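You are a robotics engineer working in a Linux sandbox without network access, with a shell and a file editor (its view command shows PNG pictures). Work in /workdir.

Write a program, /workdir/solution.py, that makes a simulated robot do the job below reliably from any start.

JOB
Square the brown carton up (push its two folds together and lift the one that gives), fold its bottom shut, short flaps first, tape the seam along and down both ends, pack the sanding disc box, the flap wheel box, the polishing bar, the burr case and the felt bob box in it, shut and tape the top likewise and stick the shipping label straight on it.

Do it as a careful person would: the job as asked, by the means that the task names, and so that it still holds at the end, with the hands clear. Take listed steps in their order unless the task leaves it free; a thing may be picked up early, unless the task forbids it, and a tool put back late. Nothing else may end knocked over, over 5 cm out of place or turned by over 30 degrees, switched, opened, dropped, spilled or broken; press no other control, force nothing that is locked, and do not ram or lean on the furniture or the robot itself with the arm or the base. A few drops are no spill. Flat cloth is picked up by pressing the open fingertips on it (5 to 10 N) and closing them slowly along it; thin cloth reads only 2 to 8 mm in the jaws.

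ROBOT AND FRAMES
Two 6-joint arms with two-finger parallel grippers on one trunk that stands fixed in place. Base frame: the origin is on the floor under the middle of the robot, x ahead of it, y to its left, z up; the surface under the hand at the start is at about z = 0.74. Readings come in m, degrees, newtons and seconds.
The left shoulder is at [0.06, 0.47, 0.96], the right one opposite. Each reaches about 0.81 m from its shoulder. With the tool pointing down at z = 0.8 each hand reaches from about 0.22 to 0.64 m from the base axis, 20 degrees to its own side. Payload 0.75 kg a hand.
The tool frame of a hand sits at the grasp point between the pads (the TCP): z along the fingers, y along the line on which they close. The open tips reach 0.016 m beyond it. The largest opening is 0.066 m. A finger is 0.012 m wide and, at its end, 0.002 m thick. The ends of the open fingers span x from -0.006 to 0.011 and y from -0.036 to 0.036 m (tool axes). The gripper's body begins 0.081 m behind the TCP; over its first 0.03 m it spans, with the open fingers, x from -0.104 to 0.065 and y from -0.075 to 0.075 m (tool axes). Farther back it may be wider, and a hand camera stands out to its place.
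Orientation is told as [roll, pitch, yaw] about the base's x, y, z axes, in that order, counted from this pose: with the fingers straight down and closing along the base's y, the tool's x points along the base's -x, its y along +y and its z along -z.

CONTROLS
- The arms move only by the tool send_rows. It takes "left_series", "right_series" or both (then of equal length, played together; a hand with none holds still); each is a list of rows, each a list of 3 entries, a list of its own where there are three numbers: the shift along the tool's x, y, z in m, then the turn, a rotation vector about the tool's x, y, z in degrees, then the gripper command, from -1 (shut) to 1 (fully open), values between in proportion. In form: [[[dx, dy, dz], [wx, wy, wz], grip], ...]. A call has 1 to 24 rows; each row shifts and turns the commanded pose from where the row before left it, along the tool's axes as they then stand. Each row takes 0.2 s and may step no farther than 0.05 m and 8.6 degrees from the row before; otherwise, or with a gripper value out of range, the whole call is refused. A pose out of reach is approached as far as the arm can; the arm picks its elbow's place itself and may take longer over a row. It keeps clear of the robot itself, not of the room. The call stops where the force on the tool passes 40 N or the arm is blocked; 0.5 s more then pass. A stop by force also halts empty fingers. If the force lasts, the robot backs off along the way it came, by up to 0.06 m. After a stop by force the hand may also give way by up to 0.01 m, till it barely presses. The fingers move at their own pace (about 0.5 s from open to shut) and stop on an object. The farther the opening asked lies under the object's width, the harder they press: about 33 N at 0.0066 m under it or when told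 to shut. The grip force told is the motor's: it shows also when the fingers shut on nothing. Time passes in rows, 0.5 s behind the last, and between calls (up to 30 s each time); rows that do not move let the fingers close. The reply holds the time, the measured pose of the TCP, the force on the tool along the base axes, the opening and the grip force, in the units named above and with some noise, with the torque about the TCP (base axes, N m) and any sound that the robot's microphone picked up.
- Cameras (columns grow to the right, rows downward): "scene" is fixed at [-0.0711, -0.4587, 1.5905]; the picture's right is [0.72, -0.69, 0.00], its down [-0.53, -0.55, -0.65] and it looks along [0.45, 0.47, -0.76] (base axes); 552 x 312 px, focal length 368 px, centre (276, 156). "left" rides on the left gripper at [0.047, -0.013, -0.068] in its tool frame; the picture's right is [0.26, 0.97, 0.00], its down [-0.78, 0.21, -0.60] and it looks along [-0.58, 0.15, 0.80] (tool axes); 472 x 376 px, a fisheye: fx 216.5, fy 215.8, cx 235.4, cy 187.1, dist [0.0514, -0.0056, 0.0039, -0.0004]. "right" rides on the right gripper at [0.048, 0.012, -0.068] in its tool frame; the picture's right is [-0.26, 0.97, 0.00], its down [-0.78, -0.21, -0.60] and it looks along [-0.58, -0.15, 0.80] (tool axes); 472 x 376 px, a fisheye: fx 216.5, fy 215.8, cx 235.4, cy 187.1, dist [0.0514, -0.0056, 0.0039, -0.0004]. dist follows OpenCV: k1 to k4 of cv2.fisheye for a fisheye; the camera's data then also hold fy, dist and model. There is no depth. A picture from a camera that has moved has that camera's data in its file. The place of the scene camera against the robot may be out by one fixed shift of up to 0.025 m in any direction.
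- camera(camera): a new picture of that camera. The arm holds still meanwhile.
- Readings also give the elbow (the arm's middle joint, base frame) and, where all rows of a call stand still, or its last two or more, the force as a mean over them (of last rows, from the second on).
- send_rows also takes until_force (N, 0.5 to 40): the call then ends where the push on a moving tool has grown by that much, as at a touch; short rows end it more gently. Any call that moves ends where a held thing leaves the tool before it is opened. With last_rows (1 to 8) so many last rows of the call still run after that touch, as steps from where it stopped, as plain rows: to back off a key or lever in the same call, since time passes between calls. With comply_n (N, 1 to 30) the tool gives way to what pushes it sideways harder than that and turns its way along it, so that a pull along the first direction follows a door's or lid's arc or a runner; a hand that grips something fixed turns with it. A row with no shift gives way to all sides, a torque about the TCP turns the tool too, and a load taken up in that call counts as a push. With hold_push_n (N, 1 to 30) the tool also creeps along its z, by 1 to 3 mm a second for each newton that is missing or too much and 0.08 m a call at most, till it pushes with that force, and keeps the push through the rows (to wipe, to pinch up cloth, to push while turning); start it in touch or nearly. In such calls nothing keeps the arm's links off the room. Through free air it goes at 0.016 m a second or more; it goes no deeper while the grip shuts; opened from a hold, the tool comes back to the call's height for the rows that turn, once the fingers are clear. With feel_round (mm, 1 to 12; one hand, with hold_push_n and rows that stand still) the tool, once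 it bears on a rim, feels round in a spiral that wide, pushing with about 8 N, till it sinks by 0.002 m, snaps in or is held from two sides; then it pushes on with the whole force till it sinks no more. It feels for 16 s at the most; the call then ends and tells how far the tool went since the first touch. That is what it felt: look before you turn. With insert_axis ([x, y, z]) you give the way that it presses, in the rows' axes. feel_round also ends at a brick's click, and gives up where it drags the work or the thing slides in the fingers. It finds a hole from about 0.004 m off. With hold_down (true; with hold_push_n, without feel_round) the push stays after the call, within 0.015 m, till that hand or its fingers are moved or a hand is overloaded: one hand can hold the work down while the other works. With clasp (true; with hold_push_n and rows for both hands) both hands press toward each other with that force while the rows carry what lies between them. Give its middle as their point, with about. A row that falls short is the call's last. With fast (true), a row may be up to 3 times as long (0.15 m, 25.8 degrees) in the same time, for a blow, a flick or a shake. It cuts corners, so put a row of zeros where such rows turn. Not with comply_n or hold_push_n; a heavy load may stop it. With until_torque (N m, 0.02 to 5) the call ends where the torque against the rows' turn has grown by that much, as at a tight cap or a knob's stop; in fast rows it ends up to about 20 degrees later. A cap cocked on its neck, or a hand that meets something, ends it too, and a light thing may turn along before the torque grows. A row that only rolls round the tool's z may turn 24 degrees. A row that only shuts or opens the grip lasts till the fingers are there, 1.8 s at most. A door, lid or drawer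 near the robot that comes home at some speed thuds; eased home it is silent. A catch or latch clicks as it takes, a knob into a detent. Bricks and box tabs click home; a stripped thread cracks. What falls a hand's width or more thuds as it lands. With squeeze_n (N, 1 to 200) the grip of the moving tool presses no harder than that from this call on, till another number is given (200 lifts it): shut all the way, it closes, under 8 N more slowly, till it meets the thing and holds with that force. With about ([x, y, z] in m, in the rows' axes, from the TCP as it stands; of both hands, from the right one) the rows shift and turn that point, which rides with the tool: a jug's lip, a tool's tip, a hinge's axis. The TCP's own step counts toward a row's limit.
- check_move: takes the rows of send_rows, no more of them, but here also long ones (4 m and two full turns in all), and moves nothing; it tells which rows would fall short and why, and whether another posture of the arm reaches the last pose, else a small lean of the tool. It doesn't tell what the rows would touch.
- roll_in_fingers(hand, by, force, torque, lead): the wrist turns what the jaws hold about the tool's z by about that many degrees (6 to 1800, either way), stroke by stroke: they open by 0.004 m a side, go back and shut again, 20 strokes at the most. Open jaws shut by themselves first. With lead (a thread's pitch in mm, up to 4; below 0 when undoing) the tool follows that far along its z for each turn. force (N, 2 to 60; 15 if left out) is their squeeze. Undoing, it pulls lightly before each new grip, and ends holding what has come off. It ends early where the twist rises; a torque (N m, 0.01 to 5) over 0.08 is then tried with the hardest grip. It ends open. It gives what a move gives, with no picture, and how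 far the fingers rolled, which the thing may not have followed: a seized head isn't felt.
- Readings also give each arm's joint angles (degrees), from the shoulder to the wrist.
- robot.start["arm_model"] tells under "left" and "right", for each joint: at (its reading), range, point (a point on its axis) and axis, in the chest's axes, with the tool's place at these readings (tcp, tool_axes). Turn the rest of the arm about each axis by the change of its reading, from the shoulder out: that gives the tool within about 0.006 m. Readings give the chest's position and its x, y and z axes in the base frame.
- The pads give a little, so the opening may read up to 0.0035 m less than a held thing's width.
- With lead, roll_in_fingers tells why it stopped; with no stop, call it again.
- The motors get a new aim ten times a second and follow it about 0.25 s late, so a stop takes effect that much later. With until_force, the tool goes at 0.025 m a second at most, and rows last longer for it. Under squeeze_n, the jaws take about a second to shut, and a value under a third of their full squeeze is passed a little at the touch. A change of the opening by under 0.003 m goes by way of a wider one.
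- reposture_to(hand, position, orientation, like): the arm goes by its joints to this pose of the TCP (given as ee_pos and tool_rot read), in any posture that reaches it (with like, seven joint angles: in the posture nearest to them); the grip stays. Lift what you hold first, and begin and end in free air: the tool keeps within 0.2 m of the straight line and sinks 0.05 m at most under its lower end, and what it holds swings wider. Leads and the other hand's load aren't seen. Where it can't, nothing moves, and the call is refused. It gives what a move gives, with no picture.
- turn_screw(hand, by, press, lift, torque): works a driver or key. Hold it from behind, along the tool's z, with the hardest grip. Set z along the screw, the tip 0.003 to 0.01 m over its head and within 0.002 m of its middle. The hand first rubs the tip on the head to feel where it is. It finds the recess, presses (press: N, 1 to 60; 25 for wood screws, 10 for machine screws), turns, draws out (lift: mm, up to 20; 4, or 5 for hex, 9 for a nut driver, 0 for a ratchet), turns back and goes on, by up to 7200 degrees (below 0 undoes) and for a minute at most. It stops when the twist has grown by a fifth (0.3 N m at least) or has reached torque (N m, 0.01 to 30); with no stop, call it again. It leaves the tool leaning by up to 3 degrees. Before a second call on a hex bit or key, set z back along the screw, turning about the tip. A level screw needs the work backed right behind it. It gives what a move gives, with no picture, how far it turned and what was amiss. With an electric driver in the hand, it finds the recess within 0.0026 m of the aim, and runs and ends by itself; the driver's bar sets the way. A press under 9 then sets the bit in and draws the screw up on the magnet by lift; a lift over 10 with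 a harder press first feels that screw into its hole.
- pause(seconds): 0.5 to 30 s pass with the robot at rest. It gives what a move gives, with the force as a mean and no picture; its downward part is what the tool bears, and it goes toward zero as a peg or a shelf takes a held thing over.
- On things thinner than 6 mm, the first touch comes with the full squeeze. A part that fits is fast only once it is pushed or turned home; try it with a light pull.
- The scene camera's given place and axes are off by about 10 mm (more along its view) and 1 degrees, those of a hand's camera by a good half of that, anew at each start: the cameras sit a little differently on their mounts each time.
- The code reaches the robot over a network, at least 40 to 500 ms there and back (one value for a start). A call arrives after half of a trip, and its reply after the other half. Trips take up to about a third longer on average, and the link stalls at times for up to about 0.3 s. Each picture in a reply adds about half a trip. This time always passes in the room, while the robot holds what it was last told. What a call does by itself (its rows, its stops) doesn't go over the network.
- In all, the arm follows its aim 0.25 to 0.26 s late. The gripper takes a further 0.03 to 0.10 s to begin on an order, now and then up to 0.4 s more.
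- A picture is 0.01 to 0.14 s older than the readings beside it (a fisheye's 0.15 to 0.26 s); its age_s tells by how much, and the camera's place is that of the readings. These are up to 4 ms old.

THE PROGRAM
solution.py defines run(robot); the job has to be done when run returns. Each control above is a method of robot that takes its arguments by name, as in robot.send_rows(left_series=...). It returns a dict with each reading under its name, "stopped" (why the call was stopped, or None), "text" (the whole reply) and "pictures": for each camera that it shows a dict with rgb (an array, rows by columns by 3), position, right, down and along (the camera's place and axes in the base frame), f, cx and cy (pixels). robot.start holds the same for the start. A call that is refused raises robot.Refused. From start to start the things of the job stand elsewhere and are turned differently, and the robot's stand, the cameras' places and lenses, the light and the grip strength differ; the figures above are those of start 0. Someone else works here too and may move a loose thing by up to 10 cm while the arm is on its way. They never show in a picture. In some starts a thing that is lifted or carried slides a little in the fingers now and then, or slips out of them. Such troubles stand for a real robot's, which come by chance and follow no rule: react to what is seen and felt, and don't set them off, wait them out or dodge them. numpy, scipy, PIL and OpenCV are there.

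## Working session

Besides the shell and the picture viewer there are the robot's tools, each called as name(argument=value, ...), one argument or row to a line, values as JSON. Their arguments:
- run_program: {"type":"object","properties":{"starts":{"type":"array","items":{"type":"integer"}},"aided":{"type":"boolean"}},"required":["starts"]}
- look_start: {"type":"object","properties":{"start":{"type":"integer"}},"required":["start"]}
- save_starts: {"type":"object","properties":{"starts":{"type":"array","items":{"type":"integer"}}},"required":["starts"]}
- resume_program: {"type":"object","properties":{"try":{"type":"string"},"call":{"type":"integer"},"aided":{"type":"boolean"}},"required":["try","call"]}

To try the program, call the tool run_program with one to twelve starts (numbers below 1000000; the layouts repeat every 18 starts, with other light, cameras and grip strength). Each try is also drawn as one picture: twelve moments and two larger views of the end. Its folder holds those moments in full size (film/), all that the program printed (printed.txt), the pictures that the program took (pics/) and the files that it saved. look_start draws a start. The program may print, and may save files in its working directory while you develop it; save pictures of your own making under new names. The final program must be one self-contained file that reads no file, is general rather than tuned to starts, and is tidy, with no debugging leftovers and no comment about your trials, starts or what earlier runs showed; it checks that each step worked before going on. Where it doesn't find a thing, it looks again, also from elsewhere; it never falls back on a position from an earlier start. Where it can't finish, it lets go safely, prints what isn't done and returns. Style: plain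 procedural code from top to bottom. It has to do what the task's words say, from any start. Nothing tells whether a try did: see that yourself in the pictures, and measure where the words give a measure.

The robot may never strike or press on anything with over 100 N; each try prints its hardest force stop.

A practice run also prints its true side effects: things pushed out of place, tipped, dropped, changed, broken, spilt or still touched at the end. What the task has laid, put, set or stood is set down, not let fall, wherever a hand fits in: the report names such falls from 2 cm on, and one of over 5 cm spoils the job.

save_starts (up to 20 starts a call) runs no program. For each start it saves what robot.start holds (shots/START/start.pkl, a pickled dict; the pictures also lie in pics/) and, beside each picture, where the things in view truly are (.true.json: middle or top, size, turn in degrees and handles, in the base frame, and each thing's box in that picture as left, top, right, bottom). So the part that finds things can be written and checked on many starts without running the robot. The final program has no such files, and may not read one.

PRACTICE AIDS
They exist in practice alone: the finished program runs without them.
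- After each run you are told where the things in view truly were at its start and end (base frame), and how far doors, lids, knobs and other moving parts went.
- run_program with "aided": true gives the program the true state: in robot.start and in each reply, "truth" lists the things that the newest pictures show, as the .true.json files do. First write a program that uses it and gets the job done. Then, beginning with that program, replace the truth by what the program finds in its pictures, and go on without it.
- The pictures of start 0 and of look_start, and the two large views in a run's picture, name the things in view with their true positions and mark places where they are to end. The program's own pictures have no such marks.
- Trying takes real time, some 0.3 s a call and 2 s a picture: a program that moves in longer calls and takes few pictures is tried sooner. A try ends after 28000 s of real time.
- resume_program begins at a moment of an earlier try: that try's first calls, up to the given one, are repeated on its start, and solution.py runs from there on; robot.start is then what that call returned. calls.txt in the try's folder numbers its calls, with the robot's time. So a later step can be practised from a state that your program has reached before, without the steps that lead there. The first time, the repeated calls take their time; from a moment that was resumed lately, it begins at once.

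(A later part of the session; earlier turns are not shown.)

```bash
cd /workdir && cat src/a_motion.py
```

```text
"""Makes up a flat carton, packs five things in it, tapes it shut and labels it.

Lengths are in metres and angles in degrees. A pose is a 4 x 4 matrix. The carton's own frame lies at its
middle: x along the seam, y across it, z out through the top.
"""
import itertools
import math
from functools import partial
from types import SimpleNamespace

import cv2
import numpy as np
from scipy import ndimage
from scipy.interpolate import interp1d
from scipy.optimize import differential_evolution
from scipy.spatial.transform import Rotation

S = SimpleNamespace()           # all that is known of the robot and the room during one run


class Trouble(Exception):
    """A step did not go as it should."""


# ---------------------------------------------------------------- geometry

EX, EY, UP = np.eye(3)
ZERO = np.zeros(3)
TABLE = 0.74


def vec(*values):
    return np.array(values, float)


def norm(v):
    return np.sqrt(np.sum(np.square(v), axis=-1))


def unit(v):
    return v / (norm(v)[..., None] + 1e-12)


def sin(angle):
    return np.sin(np.radians(angle))


def cos(angle):
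    return np.cos(np.radians(angle))


def atan(y, x):
    return np.degrees(np.arctan2(y, x))


def wrap(angle, period=360):
    return (angle + period / 2) % period - period / 2


def grid(xs, ys, zs):
    return np.array([(x, y, z) for x in xs for y in ys for z in zs], float)


def shifted(*offset):
    T = np.eye(4)
    T[:3, 3] = offset[0] if len(offset) == 1 else offset
    return T


def turned(axis, angle=1.0):
    T = np.eye(4)
    T[:3, :3] = cv2.Rodrigues(np.radians(axis * float(angle)))[0]
    return T


def spin(axis, angles):
    """Rotation matrices about the x, y or z axis (0, 1, 2) for an array of angles."""
    R = np.zeros(np.shape(angles) + (3, 3))
    i, j = (axis + 1) % 3, (axis + 2) % 3
    c, s = cos(angles), sin(angles)
    R[..., axis, axis], R[..., i, i], R[..., j, j], R[..., j, i], R[..., i, j] = 1, c, c, s, -s
    return R


def placed(x, y, yaw, z=TABLE):
    return shifted(x, y, z) @ turned(UP, yaw)


def pointing(azimuth, elevation, roll=0):
    """Tool axes for fingers that point along the azimuth and down by the elevation, unrolled with the camera below."""
    return turned(UP, azimuth) @ turned(EY, 90 + elevation) @ turned(UP, roll)


def inverse(T):
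    return np.linalg.inv(T)


def apply(T, points):
    return points @ T[:3, :3].T + T[:3, 3]


def rotation_of(T):
    return np.degrees(cv2.Rodrigues(T[:3, :3])[0].ravel())


def yaw_of(T):
    return atan(T[1, 0], T[0, 0])


def between(A, B, shares):
    """Poses at these shares of the straight way from A to B."""
    turn = rotation_of(A.T @ B)
    return [shifted((B[:3, 3] - A[:3, 3]) * t) @ A @ turned(turn, t) if t < 1 else B for t in shares]


def strides(poses, step, turn):
    """The number of steps that each leg of a run of poses needs."""
    A, B = np.asarray(poses[:-1]), np.asarray(poses[1:])
    angle = np.degrees(np.arccos(np.clip(((A * B)[:, :3, :3].sum((1, 2)) - 1) / 2, -1, 1)))
    return np.maximum(norm((B - A)[:, :3, 3]) / step, angle / turn)


def best_figures(cost, guess, lowest, highest, rounds):
    """Searches between the bounds for the figures with the least cost."""
    lowest, highest = vec(*lowest), vec(*highest)
    guess = np.clip(guess, lowest, highest)
    free = highest > lowest

    def full(shares):
        x = guess.copy()
        x[free] = lowest[free] + shares * (highest - lowest)[free]
        return x

    result = differential_evolution(lambda shares: cost(full(shares)), [(0, 1)] * free.sum(), maxiter=rounds, tol=0.002,
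                                    popsize=max(3, 24 // free.sum()), x0=(guess - lowest)[free] / (highest - lowest)[free],
                                    mutation=(0.4, 0.9), polish=False, seed=S.random)
    return full(result.x), result.fun


def good_figures(cost, guess, lowest, highest, standards):
    """Searches afresh, with a lower standard each time, until the cost meets it."""
    best = guess, np.inf
    for standard in standards:
        best = min(best, best_figures(cost, guess, lowest, highest, 50), key=lambda found: found[1])
        if best[1] < standard:
            break
    return best


# ---------------------------------------------------------------- the arms

HANDS = ('left', 'right')
OTHER = {'left': 'right', 'right': 'left'}
SIDE = {'left': -1, 'right': 1}
SHOULDER = {'left': vec(0.06, 0.47, 0.96), 'right': vec(0.06, -0.47, 0.96)}
JOINT_SIGN = {'left': vec(-1, 1, 1, -1, 1, -1), 'right': np.ones(6)}
UPPER_ARM, FOREARM, HAND_LENGTH, ELBOW_KINK = 0.3059, 0.3, 0.1997, 11.23
LOWEST = vec(-120, -60, 28, -168, -100, -168)
HIGHEST = vec(120, 66, 165, 168, 108, 168)
EASE = vec(10, 5, 15, 10, 10, 10)               # a joint this far from its limit is at ease
STRAIGHT = 9                                    # a wrist that is bent less than this cannot follow a line
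STIFFNESS = vec(160, 140, 180, 45, 100, 15)     # N m per radian that a joint lies off its aim
OPEN = 0.066
TIP = 0.016


def links(Q, base):
    """Elbow, wrist and tool axes for joint angles Q."""
    waist = spin(2, Q[..., 0])
    fore = waist @ spin(1, Q[..., 1] + Q[..., 2])
    elbow = base + UPPER_ARM * (waist @ spin(1, Q[..., 1] + ELBOW_KINK))[..., 2]
    return elbow, elbow + FOREARM * fore[..., 2], fore @ spin(2, Q[..., 3]) @ spin(1, Q[..., 4]) @ spin(2, Q[..., 5])


def tool_pose(Q, base):
    _, wrist, R = links(Q, base)
    T = np.zeros(Q.shape[:-1] + (4, 4))
    T[..., :3, :3], T[..., :3, 3], T[..., 3, 3] = R, wrist + HAND_LENGTH * R[..., 2], 1
    return T


def joints_for(hand, T, wrist_side=1):
    """Joint angles for tool poses, with the wrist bent to that side. Out of reach, the elbow falls below its range."""
    T = np.asarray(T)
    wrist = T[..., :3, 3] - HAND_LENGTH * T[..., :3, 2] - S.base[hand]
    reach = norm(wrist)
    bend = np.degrees(np.arccos(np.clip((reach ** 2 - UPPER_ARM ** 2 - FOREARM ** 2) / (2 * UPPER_ARM * FOREARM), -1, 1)))
    waist = atan(wrist[..., 1], wrist[..., 0])
    lift = atan(norm(wrist[..., :2]), wrist[..., 2]) - atan(FOREARM * sin(bend), UPPER_ARM + FOREARM * cos(bend))
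    M = np.swapaxes(spin(2, waist) @ spin(1, lift + bend), -1, -2) @ T[..., :3, :3]
    short = 1000 * np.maximum(0, reach - UPPER_ARM - FOREARM)
    N = M * wrist_side
    return np.stack([waist, lift - ELBOW_KINK, bend + ELBOW_KINK - short, atan(N[..., 1, 2], N[..., 0, 2]),
                     wrist_side * atan(norm(M[..., :2, 2]), M[..., 2, 2]), atan(N[..., 2, 1], -N[..., 2, 0])], -1)


def joint_margins(Q):
    """How far a run of postures keeps from the limits, from a straight wrist and from jumps; 1 is ample."""
    return np.r_[np.minimum(Q - LOWEST, HIGHEST - Q).min(0) / EASE, (np.abs(Q[:, 4]).min() - STRAIGHT) / 10,
                 max(-1, (80 - np.abs(np.diff(Q, axis=0)).max(initial=0)) / 25)]


def tightness(margins):
    """Next to nothing for margins of 1 and more, UNFIT and more for any below 0."""
    return np.where(margins > 0, np.exp(-2 * np.abs(margins)) + 3 * np.exp(-8 * np.abs(margins)), UNFIT * (1 - margins)).sum(-1)


def postures(hand, poses):
    """The easier of the two runs of postures that give these tool poses."""
    Q = joints_for(hand, poses)
    flipped = np.column_stack([Q[:, :3], wrap(Q[:, 3:] * [1, -1, 1] + [180, 0, 180])])
    return min(Q, flipped, key=lambda run: tightness(joint_margins(run)) + np.abs(run[0] - S.q[hand]).max() / 1000)


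def jacobian(q, point):
    """Row i: how a point given in the tool's frame moves per radian of joint i."""
    elbow, wrist, R = links(q, ZERO)
    across = vec(-sin(q[0]), cos(q[0]), 0)
    axes = [UP, across, across, unit(wrist - elbow), R @ vec(sin(q[5]), cos(q[5]), 0), R[:, 2]]
    return np.cross(axes, wrist + R @ (point + HAND_LENGTH * UP) - [ZERO, ZERO, elbow, wrist, wrist, wrist])


def bearing(hand, point):
    return atan(point[1] - SHOULDER[hand][1], point[0] - SHOULDER[hand][0])


def readings(hand):
    return np.delete(S.last[hand + '_joint angles'], 2) * JOINT_SIGN[hand]


def measured_joints(hand):
    return readings(hand) + S.errors[hand][:6]


def measured(hand):
    return tool_pose(measured_joints(hand), S.base[hand])


def meant(hand):
    return tool_pose(S.q[hand], S.base[hand])


def trailing(hand, q):
    """How far the joints stay behind their aims, from friction and the arm's weight."""
    _, wrist, R = links(q, ZERO)
    reach = (wrist + 0.1 * R[:, 2]) @ vec(cos(q[0]), sin(q[0]), 0)
    friction = vec(0.16, 0.37 + 1.7 * reach, 0.43, 0.15, 0.2, 0.1)
    return S.way[hand] * friction + vec(0, -0.25 - 2.4 * reach, -0.35, 0, 0, 0) + S.bias[hand]


def aim_for(hand, q, push):
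    """The joint aims that hold the arm at q while it bears its load and pushes with that force."""
    load = S.load[hand]
    torque = jacobian(q, load.tip) @ push + jacobian(q, load.centre) @ UP * load.weight
    return q - S.errors[hand][:6] + trailing(hand, q) + np.degrees(torque / STIFFNESS)


def take_readings_as_aims():
    for hand in HANDS:
        S.aim[hand], S.q[hand] = readings(hand), measured_joints(hand)
        S.way[hand], S.push[hand] = np.zeros(6), ZERO


def reposture(hand, q):
    """In free air: goes to a posture close by. This also sets the commanded pose, from which the rows count."""
    aim = aim_for(hand, q, ZERO)
    T = tool_pose(aim, SHOULDER[hand])
    angles = Rotation.from_matrix((T @ turned(EY, 180))[:3, :3]).as_euler('xyz', degrees=True)
    try:
        S.last = S.robot.reposture_to(hand=hand, position=T[:3, 3].tolist(), orientation=angles.tolist(),
                                      like=np.insert(aim * JOINT_SIGN[hand], 2, 0).tolist())
    except S.robot.Refused:
        return False
    S.aim[hand], S.q[hand] = aim, q
    if S.last['stopped'] or np.abs(readings(hand) - aim).max() > 15:
        take_readings_as_aims()
        return False
    return True


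def play(rows, leeway=1.0, **options):
    """Runs the hands' equally long lists of (joint angles, push, opening), as long as the hands keep within the leeway."""
    aims = {hand: [np.r_[S.aim[hand], S.q[hand], S.opening[hand]]] for hand in rows}
    for moment in zip(*rows.values()):
        legs = {}
        for hand, (q, push, opening) in zip(rows, moment):
            S.way[hand], S.push[hand] = np.clip(S.way[hand] + (q - aims[hand][-1][6:12]) / 0.15, -1, 1), push
            legs[hand] = np.array([np.r_[aims[hand][-1][:12], opening], np.r_[aim_for(hand, q, push), q, opening]])
        count = int(max(strides(tool_pose(leg[:, :6], ZERO), 0.047, 8.2)[0] for leg in legs.values())) + 2
        for hand in rows:
            aims[hand] += list(np.linspace(*legs[hand], count)[1:])
    for first in range(0, len(next(iter(aims.values()))) - 1, 24):
        series = {}
        for hand in rows:
            part = np.array(aims[hand][first:first + 25])
            poses = tool_pose(part[:, :6], ZERO)
            series[hand + '_series'] = [[D[:3, 3].tolist(), rotation_of(D).tolist(), float(min(1, 2 * opening / OPEN - 1))]
                                        for D, opening in zip(inverse(poses[:-1]) @ poses[1:], part[1:, 12])]
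            S.aim[hand], S.q[hand], S.opening[hand] = part[-1, :6], part[-1, 6:12], part[-1, 12]
        S.last = S.robot.send_rows(**series, **options)
        if S.last['stopped'] or 'out of reach' in S.last['text']:
            take_readings_as_aims()
            raise Trouble('an arm was stopped on its way')
        if any(has_lost_load(hand) for hand in rows):
            raise Trouble('a thing has slipped out of the fingers')
        if max(norm(lag_of(hand)) for hand in rows) > leeway:
            raise Trouble('a hand has not met what it should')


def lag_of(hand):
    return (measured(hand) - meant(hand))[:3, 3]


def stay(hands, rows=1, **options):
    play({hand: [(S.q[hand], S.push[hand], S.opening[hand])] * rows for hand in hands}, **options)


def set_jaws(hand, opening, **options):
    S.opening[hand] = opening
    stay([hand], 3, **options)
    return S.last[hand + '_grip_width']


def grip(hand, it, width, force):
    if abs(set_jaws(hand, 0, squeeze_n=force) - width) > 0.006:
        let_go(hand, min(OPEN, width + 0.025))
        raise Trouble('the fingers have missed the %s' % it.name)


def take_up(hand, it, load):
    S.load[hand] = load
    del S.blocks[it.name]


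def let_go(hand, opening):
    S.load[hand] = load_of()
    set_jaws(hand, opening, squeeze_n=200)


def has_lost_load(hand):
    return S.load[hand].weight > 0 and S.last[hand + '_grip_width'] < 0.01


def wait(seconds):
    S.last = S.robot.pause(seconds=seconds)


def learn_lag(hands, gain=0.4):
    """In free air: takes what the joints still lack into their later aims."""
    for hand in hands:
        S.bias[hand] = S.bias[hand] + gain * np.clip(S.q[hand] - measured_joints(hand), -1, 1)


# ---------------------------------------------------------------- scripts
# A script is a list of beats. In a beat, hands go straight to an act each: a pose, an opening and a push.

def act(pose, opening=0.0, push=ZERO):
    return SimpleNamespace(pose=pose, opening=opening, push=push)


def touch(point, axes, opening=0.0, push=ZERO, x=0.0025, y=0.0):
    """The act that has the spot (x, y) of the fingers' ends at the point."""
    return act(shifted(point) @ axes @ shifted(-x, -y, -TIP), opening, push)


def beat(step=0.03, rows=1, **acts):
    """The hands go no farther than step in a row of 0.2 s, and take at least so many rows."""
    return SimpleNamespace(step=step, rows=rows, acts=acts)


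def both(act_of, *figures, step=0.03, rows=1):
    return beat(step, rows, **{hand: act_of(SIDE[hand], *figures) for hand in HANDS})


def set_at(T, script):
    return [beat(b.step, b.rows, **{hand: act(T @ a.pose, a.opening, T[:3, :3] @ a.push) for hand, a in b.acts.items()})
            for b in script]


def trace(script, rough=True):
    """For each hand of the first beat: its poses, pushes and openings, row by row or in rough steps."""
    now = script[0].acts
    rows = {hand: [(a.pose, a.push, a.opening)] for hand, a in now.items()}
    for b in script[1:]:
        then = {**now, **b.acts}
        step, turn, count = (0.06, 25, 1) if rough else (b.step, 7.5, b.rows)
        count = max(count, *(math.ceil(strides([now[hand].pose, a.pose], step, turn)[0] - 0.01) for hand, a in b.acts.items()))
        shares = np.arange(1, count + 1) / count
        for hand, a in now.items():
            rows[hand] += [(T, a.push + (then[hand].push - a.push) * t, then[hand].opening)
                           for T, t in zip(between(a.pose, then[hand].pose, shares), shares)]
        now = then
    return {hand: [np.array(column) for column in zip(*rows[hand])] for hand in rows}


def perform(script, leeway=0.024):
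    """Plays a script on from where the hands are."""
    start = beat(**{hand: act(meant(hand), S.opening[hand], S.push[hand]) for b in script for hand in b.acts})
    rows = {}
    for hand, (poses, pushes, openings) in trace([start] + script, rough=False).items():
        Q = joints_for(hand, poses, np.sign(S.q[hand][4]))
        if np.abs(np.diff(Q, axis=0)).max() > 60 or (Q[1:] < LOWEST - 8).any() or (Q[1:] > HIGHEST + 4).any():
            raise Trouble('the %s arm cannot go straight to where it is needed' % hand)
        rows[hand] = list(zip(Q, pushes, openings))[1:]
    play(rows, leeway)


def go_to_start(script):
    """Brings the hands round all obstacles to the first beat, in postures that suit the whole script."""
    for hand, a in script[0].acts.items():
        S.opening[hand] = a.opening
    travel({hand: postures(hand, poses)[0] for hand, (poses, _, _) in trace(script).items()})


def go_open(poses):
    go_to_start([beat(**{hand: act(T, OPEN) for hand, T in poses.items()})])


def rest(*hands):
    go_open({hand: REST[hand] for hand in hands})


def carry_out(script, later=()):
    """Plays a script that later beats may follow. Its second beat is still in free air, and serves to correct the aims."""
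    go_to_start([*script, *later])
    perform(script[1:2])
    learn_lag(script[1].acts, 0.7)
    if script[2:]:
        perform(script[2:])


# ---------------------------------------------------------------- keeping clear

FINGERS = np.vstack([grid(xs, [-y, y], [z]) for xs, y, z in (([-4, 8], 2, 16), ([-12, 12], 10, -4), ([-20, 0, 17], 17, -22),
                                                             ([-26, 0, 22], 23, -38), ([-32, 0, 27], 29, -55))]) / 1000
HAND_BODY = np.vstack([grid([-35, 15], [-75, -38, 0, 38, 75], [-77, -105]), grid([-104, -70], [-21, 21], [-83, -128]),
                       grid([60], [-28, 28], [-68, -90])]) / 1000
WRIST = grid([0], [0], [-0.135, -0.165])
ARM_RADIUS = 0.04
ROBOT_PARTS = [(shifted(0, 0, 0.6), vec(0.19, 0.7, 0.238)),
               (shifted(0.05, 0.47, 0.9), vec(0.09, 0.08, 0.1)), (shifted(0.05, -0.47, 0.9), vec(0.09, 0.08, 0.1))]
BENCH_TOP = np.eye(4), vec(2, 2, TABLE)
SWEEP = vec(1, 1, 0.8, 0.4, 0.4, 0.25)          # roughly how far a degree of each joint moves the hand
UNFIT = 10                                      # the strain from which on a plan cannot be carried out
REST = {hand: shifted(0.32, -0.45 * SIDE[hand], 1.0) @ pointing(0, 90) for hand in HANDS}


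def load_of(points=np.zeros((0, 3)), weight=0.0, centre=ZERO, tip=TIP * UP):
    """What a hand carries, in the tool's frame. Pushes act at the tip."""
    return SimpleNamespace(points=points, weight=weight, centre=centre, tip=tip)


def body(hand, Q, opening, load):
    """Points on the fingers, the hand and its load, and balls along the arm, with their radii."""
    elbow, wrist, R = links(Q, S.base[hand])
    tool = np.vstack([FINGERS, HAND_BODY, load.points, WRIST]) + HAND_LENGTH * UP
    kink = S.base[hand] + 0.3 * (spin(2, Q[:, 0]) @ spin(1, Q[:, 1]))[..., 2]
    arm = wrist[:, None] + (elbow - wrist)[:, None] * np.arange(7)[:, None] / 6
    centres = np.concatenate([wrist[:, None] + tool @ R.transpose(0, 2, 1), arm, kink[:, None]], axis=1)
    centres[:, :len(FINGERS)] += np.sign(FINGERS[:, 1:2]) * (R[:, :, 1].T * opening / 2).T[:, None]
    return centres, np.repeat([0, ARM_RADIUS], [len(tool) - 2, 10])


def gaps(centres, radii, blocks):
    """For each set of balls and each block (pose, half sizes): the gap between them, or a lower bound if it is wide."""
    points, out = centres.reshape(-1, 3).T.copy(), np.full((len(centres), len(blocks)), 0.04)
    low, high = points.min(1) - 0.08, points.max(1) + 0.08
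    for k, (T, half) in enumerate(blocks):
        if (np.abs(np.clip(T[:3, 3], low, high) - T[:3, 3]) <= np.abs(T[:3, :3]) @ half).all():
            d = np.abs(T[:3, :3].T @ (points - T[:3, 3:])) - half[:, None]
            distance = np.sqrt(np.square(np.maximum(d, 0)).sum(0)) + np.minimum(d.max(0), 0)
            out[:, k] = (distance.reshape(len(centres), -1) - radii).min(1)
    return out


def gap_between(left, right):
    (a, ra), (b, rb) = left, right
    squares = (a * a).sum(2)[:, :, None] + (b * b).sum(2)[:, None] - 2 * a @ b.transpose(0, 2, 1)
    return (np.sqrt(np.abs(squares)) - ra[:, None] - rb).min((1, 2)) - 0.01


def blocks_but(*names):
    return ROBOT_PARTS + [block for name, blocks in S.blocks.items() if name not in names for block in blocks]


def strain(traces, blocks, T=np.eye(4), loads=None):
    """How near a traced script, set at T, comes to the joints' limits, the blocks, the table and the other arm."""
    margins, bodies = [], []
    for hand, (poses, _, openings) in traces.items():
        Q = postures(hand, T @ poses)
        bodies.append(body(hand, Q, openings, (loads or {}).get(hand, load_of())))
        lowest = bodies[-1][0][:, len(FINGERS):len(FINGERS) + len(HAND_BODY), 2].min()
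        margins += [*joint_margins(Q), (lowest - TABLE - 0.003) / 0.006, *((gaps(*bodies[-1], blocks).min(0) - 0.002) / 0.012)]
    if len(bodies) == 2:
        margins.append(gap_between(*bodies).min() / 0.012)
    return tightness(np.array(margins))


def easiest(script_of, choices, awkwardness, blocks):
    """Of the scripts for all choices of figures, the one with the least strain and awkwardness, and that sum."""
    least, best = np.inf, None
    for figures in sorted(itertools.product(*choices), key=lambda figures: np.abs(figures) @ awkwardness):
        cost = np.abs(figures) @ awkwardness
        if cost < least:
            script = script_of(*figures)
            cost += strain(trace(script), blocks)
            if cost < least:
                least, best = cost, script
    return least, best


def way_round(start, goal):
    """Postures of both arms to pass on the way from start to goal, so that they touch nothing."""
    blocks, moving = blocks_but() + [BENCH_TOP], (start != goal).any(1)[:, None]

    def lack(way):
        Q = np.concatenate([np.linspace(a, b, 4 + int(np.abs((b - a) * SWEEP).max() / 2.5)) for a, b in zip(way, way[1:])])
        bodies = [body(hand, Q[:, i], S.opening[hand], S.load[hand]) for i, hand in enumerate(HANDS)]
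        room = np.column_stack([gaps(*bodies[i], blocks) for i in np.flatnonzero(moving)] + [gap_between(*bodies) - 0.015])
        gone = np.r_[0, np.abs(np.diff(Q, axis=0) * SWEEP).max((1, 2)).cumsum()][:, None] * 0.001
        return (np.minimum(0.025, np.minimum(room[0] + gone, room[-1] + gone[-1] - gone) - 0.005) - room).max()

    best = lack([start, goal]), [start, goal]
    for k in range(500):
        if best[0] <= 0:
            break
        if k > 100 and k % 2 and len(best[1]) > 2:
            middle = [q + S.random.normal(size=q.shape) * 4 / SWEEP * moving for q in best[1][1:-1]]
        else:
            shares = [S.random.uniform(*span, (2, 1)) for span in ([(0, 1)] if k % 3 else [(0, 0.4), (0.6, 1)])]
            middle = [start + (goal - start) * t + moving * min(1.6, 0.3 + k / 60)
                      * (S.random.normal(size=start.shape) * [12, 10, 14, 10, 12, 10] - [0, 20, 0, 0, 0, 0]) for t in shares]
        way = [start] + [np.where(moving, np.clip(q, LOWEST + 8, HIGHEST - 3), q) for q in middle] + [goal]
        best = min(best, (lack(way), way), key=lambda tried: tried[0])
    if best[0] > 0.02:
        raise Trouble('there is no free way for the arms')
    return best[1]


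def travel(goals):
    """Takes arms through free air to a posture each, easing off at the start and the end."""
    goals = {hand: q for hand, q in goals.items() if np.abs(q - S.q[hand]).max() > 0.3}
    if not goals:
        return stay(HANDS, 2)
    start = np.array([S.q[hand] for hand in HANDS])
    way, times = np.array(way_round(start, np.array([goals.get(hand, S.q[hand]) for hand in HANDS]))), [0]
    for a, b in zip(way, way[1:]):
        poses = tool_pose(np.linspace(a, b, 11), ZERO)
        rows = max(np.abs(b - a).max() / 12, *(10 * strides(poses[:, i], 0.044, 7.6).max() for i in (0, 1)))
        times.append(times[-1] + 0.01 + rows * (1 + max(S.load[hand].weight for hand in goals) / 8))
    pace = np.r_[0, np.convolve(np.ones(math.ceil(times[-1])), [1, 2, 2, 1, 0]).cumsum()]
    path = interp1d(np.divide(times, times[-1]), way, axis=0)(pace / pace[-1])
    sides = np.where(path[..., 4] < 0, -1, 1)
    path[1:-2, :, 4] = (sides * np.maximum(np.abs(path[..., 4]), 7))[1:-2]
    for part in np.split(path, np.flatnonzero(np.diff(sides, axis=0).any(1)) + 1):
        for i, hand in enumerate(HANDS):
            if part[0, i, 4] * S.q[hand][4] < 0 and not reposture(hand, part[0, i]):
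                raise Trouble('the %s wrist does not bend the other way' % hand)
        play({hand: [(q, ZERO, S.opening[hand]) for q in part[:, i]] for i, hand in enumerate(HANDS) if hand in goals})
    learn_lag(goals)


def wall_at(y):
    return shifted(0, y + 1, 0), vec(2, 1, 3)


def begin(robot):
    S.robot, S.last, S.random = robot, robot.start, np.random.default_rng(0)
    S.base, S.packed, S.gun_home = dict(SHOULDER), [], None
    S.q, S.aim, S.way, S.push, S.mount, S.lens, S.gain, S.fingers, S.pose = ({} for _ in range(9))
    S.errors = {hand: np.zeros(15) for hand in HANDS}
    S.bias = {hand: np.zeros(6) for hand in HANDS}
    S.opening = {hand: OPEN for hand in HANDS}
    S.load = {hand: load_of() for hand in HANDS}
    S.blocks = {'unseen': [(shifted(0, 0, TABLE), vec(2, 2, 0.09)), (shifted(1, 0, TABLE), vec(0.4, 2, 0.28))],
                'wall': [wall_at(0.58)]}
    take_readings_as_aims()
```

```bash
cd /workdir && cat src/b_vision.py
```

```text
# ---------------------------------------------------------------- seeing

DARK, BENCH, GREY, WHITE, CARD, ORANGE, YELLOW, RED, GREEN, BLUE, HIDDEN = range(11)
CORNERS = grid([-1, 1], [-1, 1], [-1, 1])
EDGES = np.array([(a, b) for a in CORNERS for b in CORNERS if (b >= a).all() and (b - a).sum() == 2])


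def tints(rgb):
    """How much warmer and how much greener than grey the pixels are."""
    r, g, b = np.moveaxis(np.log(rgb + 6), -1, 0)
    return r - b, g - (r + b) / 2


def camera_pose(picture):
    u, _, vt = np.linalg.svd(np.column_stack([picture['right'], picture['down'], picture['along']]))
    T = shifted(picture['position'])
    T[:3, :3] = u @ vt
    return T


def bent(angle, lens):
    return angle * np.polyval(np.r_[lens['dist'][::-1], 1], angle ** 2)


def set_up_camera(hand):
    """The camera's mount, and a white balance that gives the blue bench a standard colour."""
    start = S.robot.start
    picture, model = start['pictures'][hand], start['arm_model'][hand]
    tool = shifted(np.add(model['tcp'], start['chest position']))
    tool[:3, :3] = np.transpose(model['tool_axes'])
    mount = inverse(tool) @ camera_pose(picture)
    S.mount[hand] = shifted(mount[:3, 3]) @ turned(rotation_of(mount))
    S.lens[hand] = {key: picture[key] for key in ('f', 'fy', 'cx', 'cy', 'dist')}


def balance(rgb):
    warm, green = tints(rgb)
    bench = (warm < -0.12) & (warm > -0.55) & (np.abs(green) < 0.07) & (rgb[..., 2] > 60)
    if not bench.any():
        return np.ones(3)
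    bench &= np.abs(warm - np.percentile(warm[bench], 30)) < 0.06
    return vec(100, 118, 140) / np.median(rgb[bench], axis=0)


def eye(hand, q, errors):
    """The true pose of a hand's camera at these joint readings."""
    tool = tool_pose(q + errors[:6], SHOULDER[hand] + errors[6:9])
    return tool @ shifted(errors[9:12]) @ S.mount[hand] @ turned(errors[12:15])


def take_view(hand):
    picture = S.robot.camera(camera=hand)['pictures'][hand]
    rgb = cv2.GaussianBlur(picture['rgb'].astype(np.float32), (0, 0), 0.8)
    if hand not in S.gain:
        S.gain[hand] = balance(rgb).astype(np.float32)
    rgb *= S.gain[hand]
    (warm, green), bright = tints(rgb), rgb.max(-1)
    kind = np.select([bright < 28, green < -0.22, (green > 0.33) & (warm > 0.8), green > 0.3, warm < -0.68, warm > 0.85,
                      warm > 0.28, bright < 75, warm < -0.19, rgb.min(-1) > 150],
                     [DARK, RED, YELLOW, GREEN, BLUE, ORANGE, CARD, DARK, BENCH, WHITE], GREY).astype(np.uint8)
    for printed in (BLUE, WHITE):
        kind[cv2.morphologyEx((kind == printed).astype(np.uint8), cv2.MORPH_CLOSE, np.ones((9, 9))) > 0] = printed
    kind[S.fingers.get(hand, False)] = HIDDEN
    q = joints_for(hand, shifted(S.base[hand] - SHOULDER[hand]) @ camera_pose(picture) @ inverse(S.mount[hand]),
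                   np.sign(S.q[hand][4]))
    return SimpleNamespace(hand=hand, rgb=rgb, kind=kind, q=q, pose=eye(hand, q, S.errors[hand]))


def project(view, points):
    lens = S.lens[view.hand]
    p = (points - view.pose[:3, 3]) @ view.pose[:3, :3]
    aside = norm(p[..., :2]) + 1e-12
    scale = bent(np.minimum(np.arctan2(aside, p[..., 2]), 1.8), lens) / aside
    return p[..., :2] * scale[..., None] * [lens['f'], lens['fy']] + [lens['cx'], lens['cy']]


def rays(view, pixels):
    lens = S.lens[view.hand]
    p = (pixels - vec(lens['cx'], lens['cy'])) / [lens['f'], lens['fy']]
    angles = np.linspace(0, 1.8, 300)
    angle = np.interp(norm(p), bent(angles, lens), angles)[..., None]
    return np.concatenate([unit(p) * np.sin(angle), np.cos(angle)], -1) @ view.pose[:3, :3].T


def on_level(view, pixels, z):
    """Where the rays of these pixels come down to height z."""
    d = rays(view, pixels)
    return view.pose[:3, 3] + d * ((z - view.pose[2, 3]) / np.minimum(d[..., 2:], -1e-3))


def sample(image, pixels, order=0):
    return ndimage.map_coordinates(image, [pixels[..., 1], pixels[..., 0]], order=order, cval=HIDDEN)


def depths(blocks, origin, directions):
    """How far each ray runs before it meets one of the blocks."""
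    out = np.full(len(directions), np.inf)
    for T, half in blocks:
        slope = 1 / (T[:3, :3].T @ directions.T + 1e-12)
        middle, span = ((T[:3, 3] - origin) @ T[:3, :3])[:, None] * slope, half[:, None] * np.abs(slope)
        enter, leave = (middle - span).max(0), (middle + span).min(0)
        out = np.where((enter < leave) & (enter > 0), np.minimum(out, enter), out)
    return out


def points_on(blocks, which, local):
    T = np.array([T for T, _ in blocks])[which]
    return np.einsum('nij,nj->ni', T[:, :3, :3], local) + T[:, :3, 3]


def silhouette(blocks, view, pitch):
    """Points on the outline of the blocks as the view sees it: their block, place on it, pixel and outward normal."""
    which, local, ahead = [], [], []
    for k, (_, half) in enumerate(blocks):
        for a, b in EDGES * half:
            count = round(norm(b - a) / pitch)
            which += [k] * count
            local.append(a + (b - a) * (np.arange(count)[:, None] + 0.5) / max(count, 1))
            ahead.append(local[-1] + unit(b - a) * 0.001)
    which, local, origin = np.array(which), np.vstack(local), view.pose[:3, 3]
    points, ahead = points_on(blocks, which, local), points_on(blocks, which, np.vstack(ahead))
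    aside = unit(np.cross(ahead - points, points - origin))
    free = [np.isinf(depths(blocks, origin, points + aside * d - origin)) for d in (1e-5, 0.005, -1e-5, -0.005)]
    side = 1.0 * (free[0] & free[1]) - (free[2] & free[3])
    keep = side != 0
    pixels = project(view, points[keep])
    normals = unit(project(view, ahead[keep]) - pixels)[:, ::-1] * [1, -1]
    outward = project(view, (points + aside * side[:, None] * 0.001)[keep]) - pixels
    return which[keep], local[keep], pixels, normals * np.sign((normals * outward).sum(1))[:, None]


def match_edges(thing, blocks, view, reach):
    """Pairs points of the outline with the nearest place where the thing's colours give way to the background."""
    which, local, pixels, normals = silhouette(blocks, view, thing.pitch)
    offsets = np.arange(-reach - 3, reach + 3.01, 0.25)
    across = pixels[:, None] + normals[:, None] * offsets[:, None]
    kind = sample(view.kind, across)
    inside, outside = np.isin(kind, thing.colours), np.isin(kind, thing.ground)
    rgb = np.stack([sample(view.rgb[..., c], across, 1) for c in range(3)], -1)
    rgb -= thing.shading * rgb.mean(-1, keepdims=True)
    strength = norm(rgb[:, 15:-9] - rgb[:, 9:-15]) * inside[:, 2:-22] * outside[:, 24:]
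    offsets = offsets[12:-12]
    peak = offsets[(strength / (1 + (offsets / (reach + 3)) ** 2)).argmax(1)]
    weights = strength ** 4 * (np.abs(offsets - peak[:, None]) <= 1.5)
    found = strength.max(1) > 5
    offset = (weights @ offsets)[found] / weights.sum(1)[found]
    return SimpleNamespace(view=view, which=which[found], local=local[found], normals=normals[found],
                           pixels=pixels[found] + normals[found] * offset[:, None])


def edge_errors(blocks, matches):
    return np.concatenate([((project(m.view, points_on(blocks, m.which, m.local)) - m.pixels) * m.normals).sum(1) for m in matches])


def improve(errors, x, guess, spread, tolerance):
    """A few steps of robust least squares from x, which is believed to lie within spread of guess."""
    free = np.flatnonzero(spread)
    now = errors(x)
    J = np.column_stack([(errors(x + 0.001 * spread[i] * np.eye(len(x))[i]) - now) / 0.001 for i in free])
    step = np.zeros(len(free))
    for _ in range(6):
        weights = 0.3 / (1 + ((now + J @ step) / tolerance) ** 2) / max(1, tolerance) ** 2
        step = -np.linalg.solve(J.T * weights @ J + np.eye(len(free)), J.T @ (weights * now) + (x - guess)[free] / spread[free])
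    x = x.copy()
    x[free] += step * spread[free]
    return x


def fit_edges(thing, shape, x, guess, spread, views, reaches=(10, 6, 3, 2)):
    """The figures x for which the outline of the blocks shape(x) lies best on the edges in the views."""
    for reach in reaches:
        matches = [match_edges(thing, shape(x), view, reach) for view in views]
        x = improve(lambda y: edge_errors(shape(y), matches), x, guess, spread, reach / 3)
    return x


def evidence(thing, view, centre, radius, count=1200):
    """Rays of a view that pass near centre, each with +1 where it shows the thing and -1 where the background."""
    towards = centre - view.pose[:3, 3]
    step = max(1, int(400 * min(1.0, radius / norm(towards)) / math.sqrt(count)))
    kind = view.kind[::step, ::step]
    votes = 1.0 * np.isin(kind, thing.colours) - np.isin(kind, thing.ground)
    directions = rays(view, np.argwhere(votes)[:, ::-1] * step)
    near = (norm(np.cross(directions, towards)) < radius) & (directions @ towards > 0)
    return view.pose[:3, 3], directions[near], votes[votes != 0][near]


def support(blocks, proofs):
    return sum(votes[np.isfinite(depths(blocks, origin, directions))].sum() for origin, directions, votes in proofs)


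def agreement(thing, blocks, views):
    """The share of the outline that the views bear out, of what they show of it, and that length in metres."""
    good = bad = 0
    for view in views:
        _, _, pixels, normals = silhouette(blocks, view, thing.pitch)
        inner, outer = sample(view.kind, pixels - 3 * normals), sample(view.kind, pixels + 3.5 * normals)
        good += (np.isin(inner, thing.colours) & np.isin(outer, thing.ground)).sum()
        bad += (np.isin(inner, thing.ground) | np.isin(outer, thing.colours)).sum()
    return good / max(1, good + bad), good * thing.pitch


# ---------------------------------------------------------------- the things

def block(centre, size, yaw=0):
    """A block from its centre and size in millimetres."""
    return shifted(vec(*centre) / 1000) @ turned(UP, yaw), vec(*size) / 2000


def moved(T, blocks):
    return [(T @ pose, half) for pose, half in blocks]


def corners_of(blocks):
    return np.vstack([apply(T, CORNERS * half) for T, half in blocks])


def thing(name, colours, ground, shape=(), level=0.0, hull=(), turns=180, sides=(0,), pitch=0.005, shading=0.85):
    """Shape is what shows in its colours, hull what the hands must keep clear of, level its origin's height."""
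    return SimpleNamespace(name=name, colours=colours, ground=ground, shape=shape, level=TABLE + level, hull=hull or shape,
                           turns=turns, sides=[turned(EX, roll) for roll in sides], pitch=pitch, shading=shading)


def item(name, colours, size, slot, ground=(BENCH, CARD), shading=0.85):
    it = thing(name, colours, ground, [block(ZERO, size)], size[2] / 2000, shading=shading)
    it.size, it.slot = vec(*size) / 1000, vec(*slot) / 1000
    return it


ITEMS = [item('sanding disc box', [RED], (56, 56, 38), (75, 36)),
         item('flap wheel box', [YELLOW], (90, 46, 36), (-55, -40)),
         item('polishing bar', [GREEN], (100, 36, 26), (50, -42)),
         item('burr case', [BLUE], (80, 45, 22), (-1, 37)),
         item('felt bob box', [WHITE, GREY], (54, 44, 34), (-76, 38), shading=0.6)]
LABEL = thing('label', [WHITE], [DARK, BENCH, GREY], [block(ZERO, (90, 60, 0.2))], 0.075,
              [block((38, 0, -38), (118, 120, 75))], shading=0)
GUN = thing('tape gun', [RED, ORANGE], [BENCH, GREY, WHITE],
            [block(ZERO, (104, 20.7, 48), a) for a in np.arange(0, 180, 22.5)] + [block((-124.5, -27, -2), (127, 19.4, 31))], 0.03,
            [block(ZERO, (106, 60, 60), a) for a in (30, 90, 150)]
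            + [block((60, -35, 0), (116, 76, 60)), block((-120, -27, -7), (142, 20, 46))], turns=360, sides=(0, 180))
HANDLE_AND_HUB = thing('handle and hub', [RED], [ORANGE],
                       [block(ZERO, (73, 14.5, 52), a) for a in np.arange(0, 180, 22.5)] + GUN.shape[-1:])
CARTON = thing('carton', [CARD], [BENCH, GREY, WHITE], pitch=0.008)
HALF_LENGTH, HALF_WIDTH, BOARD = 0.11, 0.075, 0.0035
LONG_HINGE, SHORT_HINGE, LONG_FLAP, SHORT_FLAP = 0.0485, 0.044, 0.0753, 0.0772
LID, FLOOR = LONG_HINGE + BOARD, 0.001 - SHORT_HINGE

# The carton's figures: x, y, yaw, how far it is out of square, the angles of its upper and lower flaps,
# and its roll: 90 when it lies with the upper flaps toward the robot.
SHEAR, UPPER, SHORT, LONG, LOWER, ROLL = 3, slice(4, 8), slice(4, 6), slice(6, 8), slice(8, 12), 12


def wall_frames(shear):
    """For the walls at +x, -x, +y and -y: a frame on the middle of the inner face, with y pointing out of the carton."""
    end = shifted(HALF_LENGTH, 0, 0) @ turned(UP, -90 - shear)
    side = shifted(HALF_WIDTH * sin(shear), HALF_WIDTH * cos(shear), 0)
    return [end, turned(UP, 180) @ end, side, turned(UP, 180) @ side]


def level_frame(box):
    """An upright frame at the carton's middle."""
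    standing = LID if box[LOWER].mean() > 45 else LONG_HINGE + LONG_FLAP
    return placed(*box[:3], TABLE + (BOARD + HALF_WIDTH * cos(box[SHEAR]) if box[ROLL] else standing))


def carton_blocks(box):
    """Walls and flaps. The flaps' angles count inward from straight, in the order of the walls."""
    pose, blocks = level_frame(box) @ turned(EX, box[ROLL]), []
    for k, wall in enumerate(wall_frames(box[SHEAR])):
        half, hinge, length = (HALF_WIDTH, SHORT_HINGE, SHORT_FLAP) if k < 2 else (HALF_LENGTH, LONG_HINGE, LONG_FLAP)
        blocks.append((pose @ wall @ shifted(0, BOARD / 2, 0), vec(half, BOARD / 2, hinge)))
        for end, angle in ((1, box[UPPER][k]), (-1, box[LOWER][k])):
            flap = pose @ wall @ shifted(0, 0, end * hinge) @ turned(EX, end * angle) @ shifted(0, BOARD / 2, end * length / 2)
            blocks.append((flap, vec(half - 0.003, BOARD / 2, length / 2)))
    return blocks


def carton_hull(box):
    T = level_frame(box)
    points = apply(inverse(T), corners_of(carton_blocks(box)))
    return T @ shifted((points.max(0) + points.min(0)) / 2), (points.max(0) - points.min(0)) / 2


def changed(box, part, values):
    box = box.copy()
    box[part] = values
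    return box


FLAT = vec(0, 0, 0, 88, *np.zeros(8), 90)
FLAT_BLOCKS = carton_blocks(FLAT)


def flat_carton(x):
    return moved(placed(x[0], x[1], x[2], 0), FLAT_BLOCKS)


def flat_slab(x):
    return [(placed(x[0], x[1], x[2], TABLE + 0.007), vec(0.185, 0.123, 0.004))]
```

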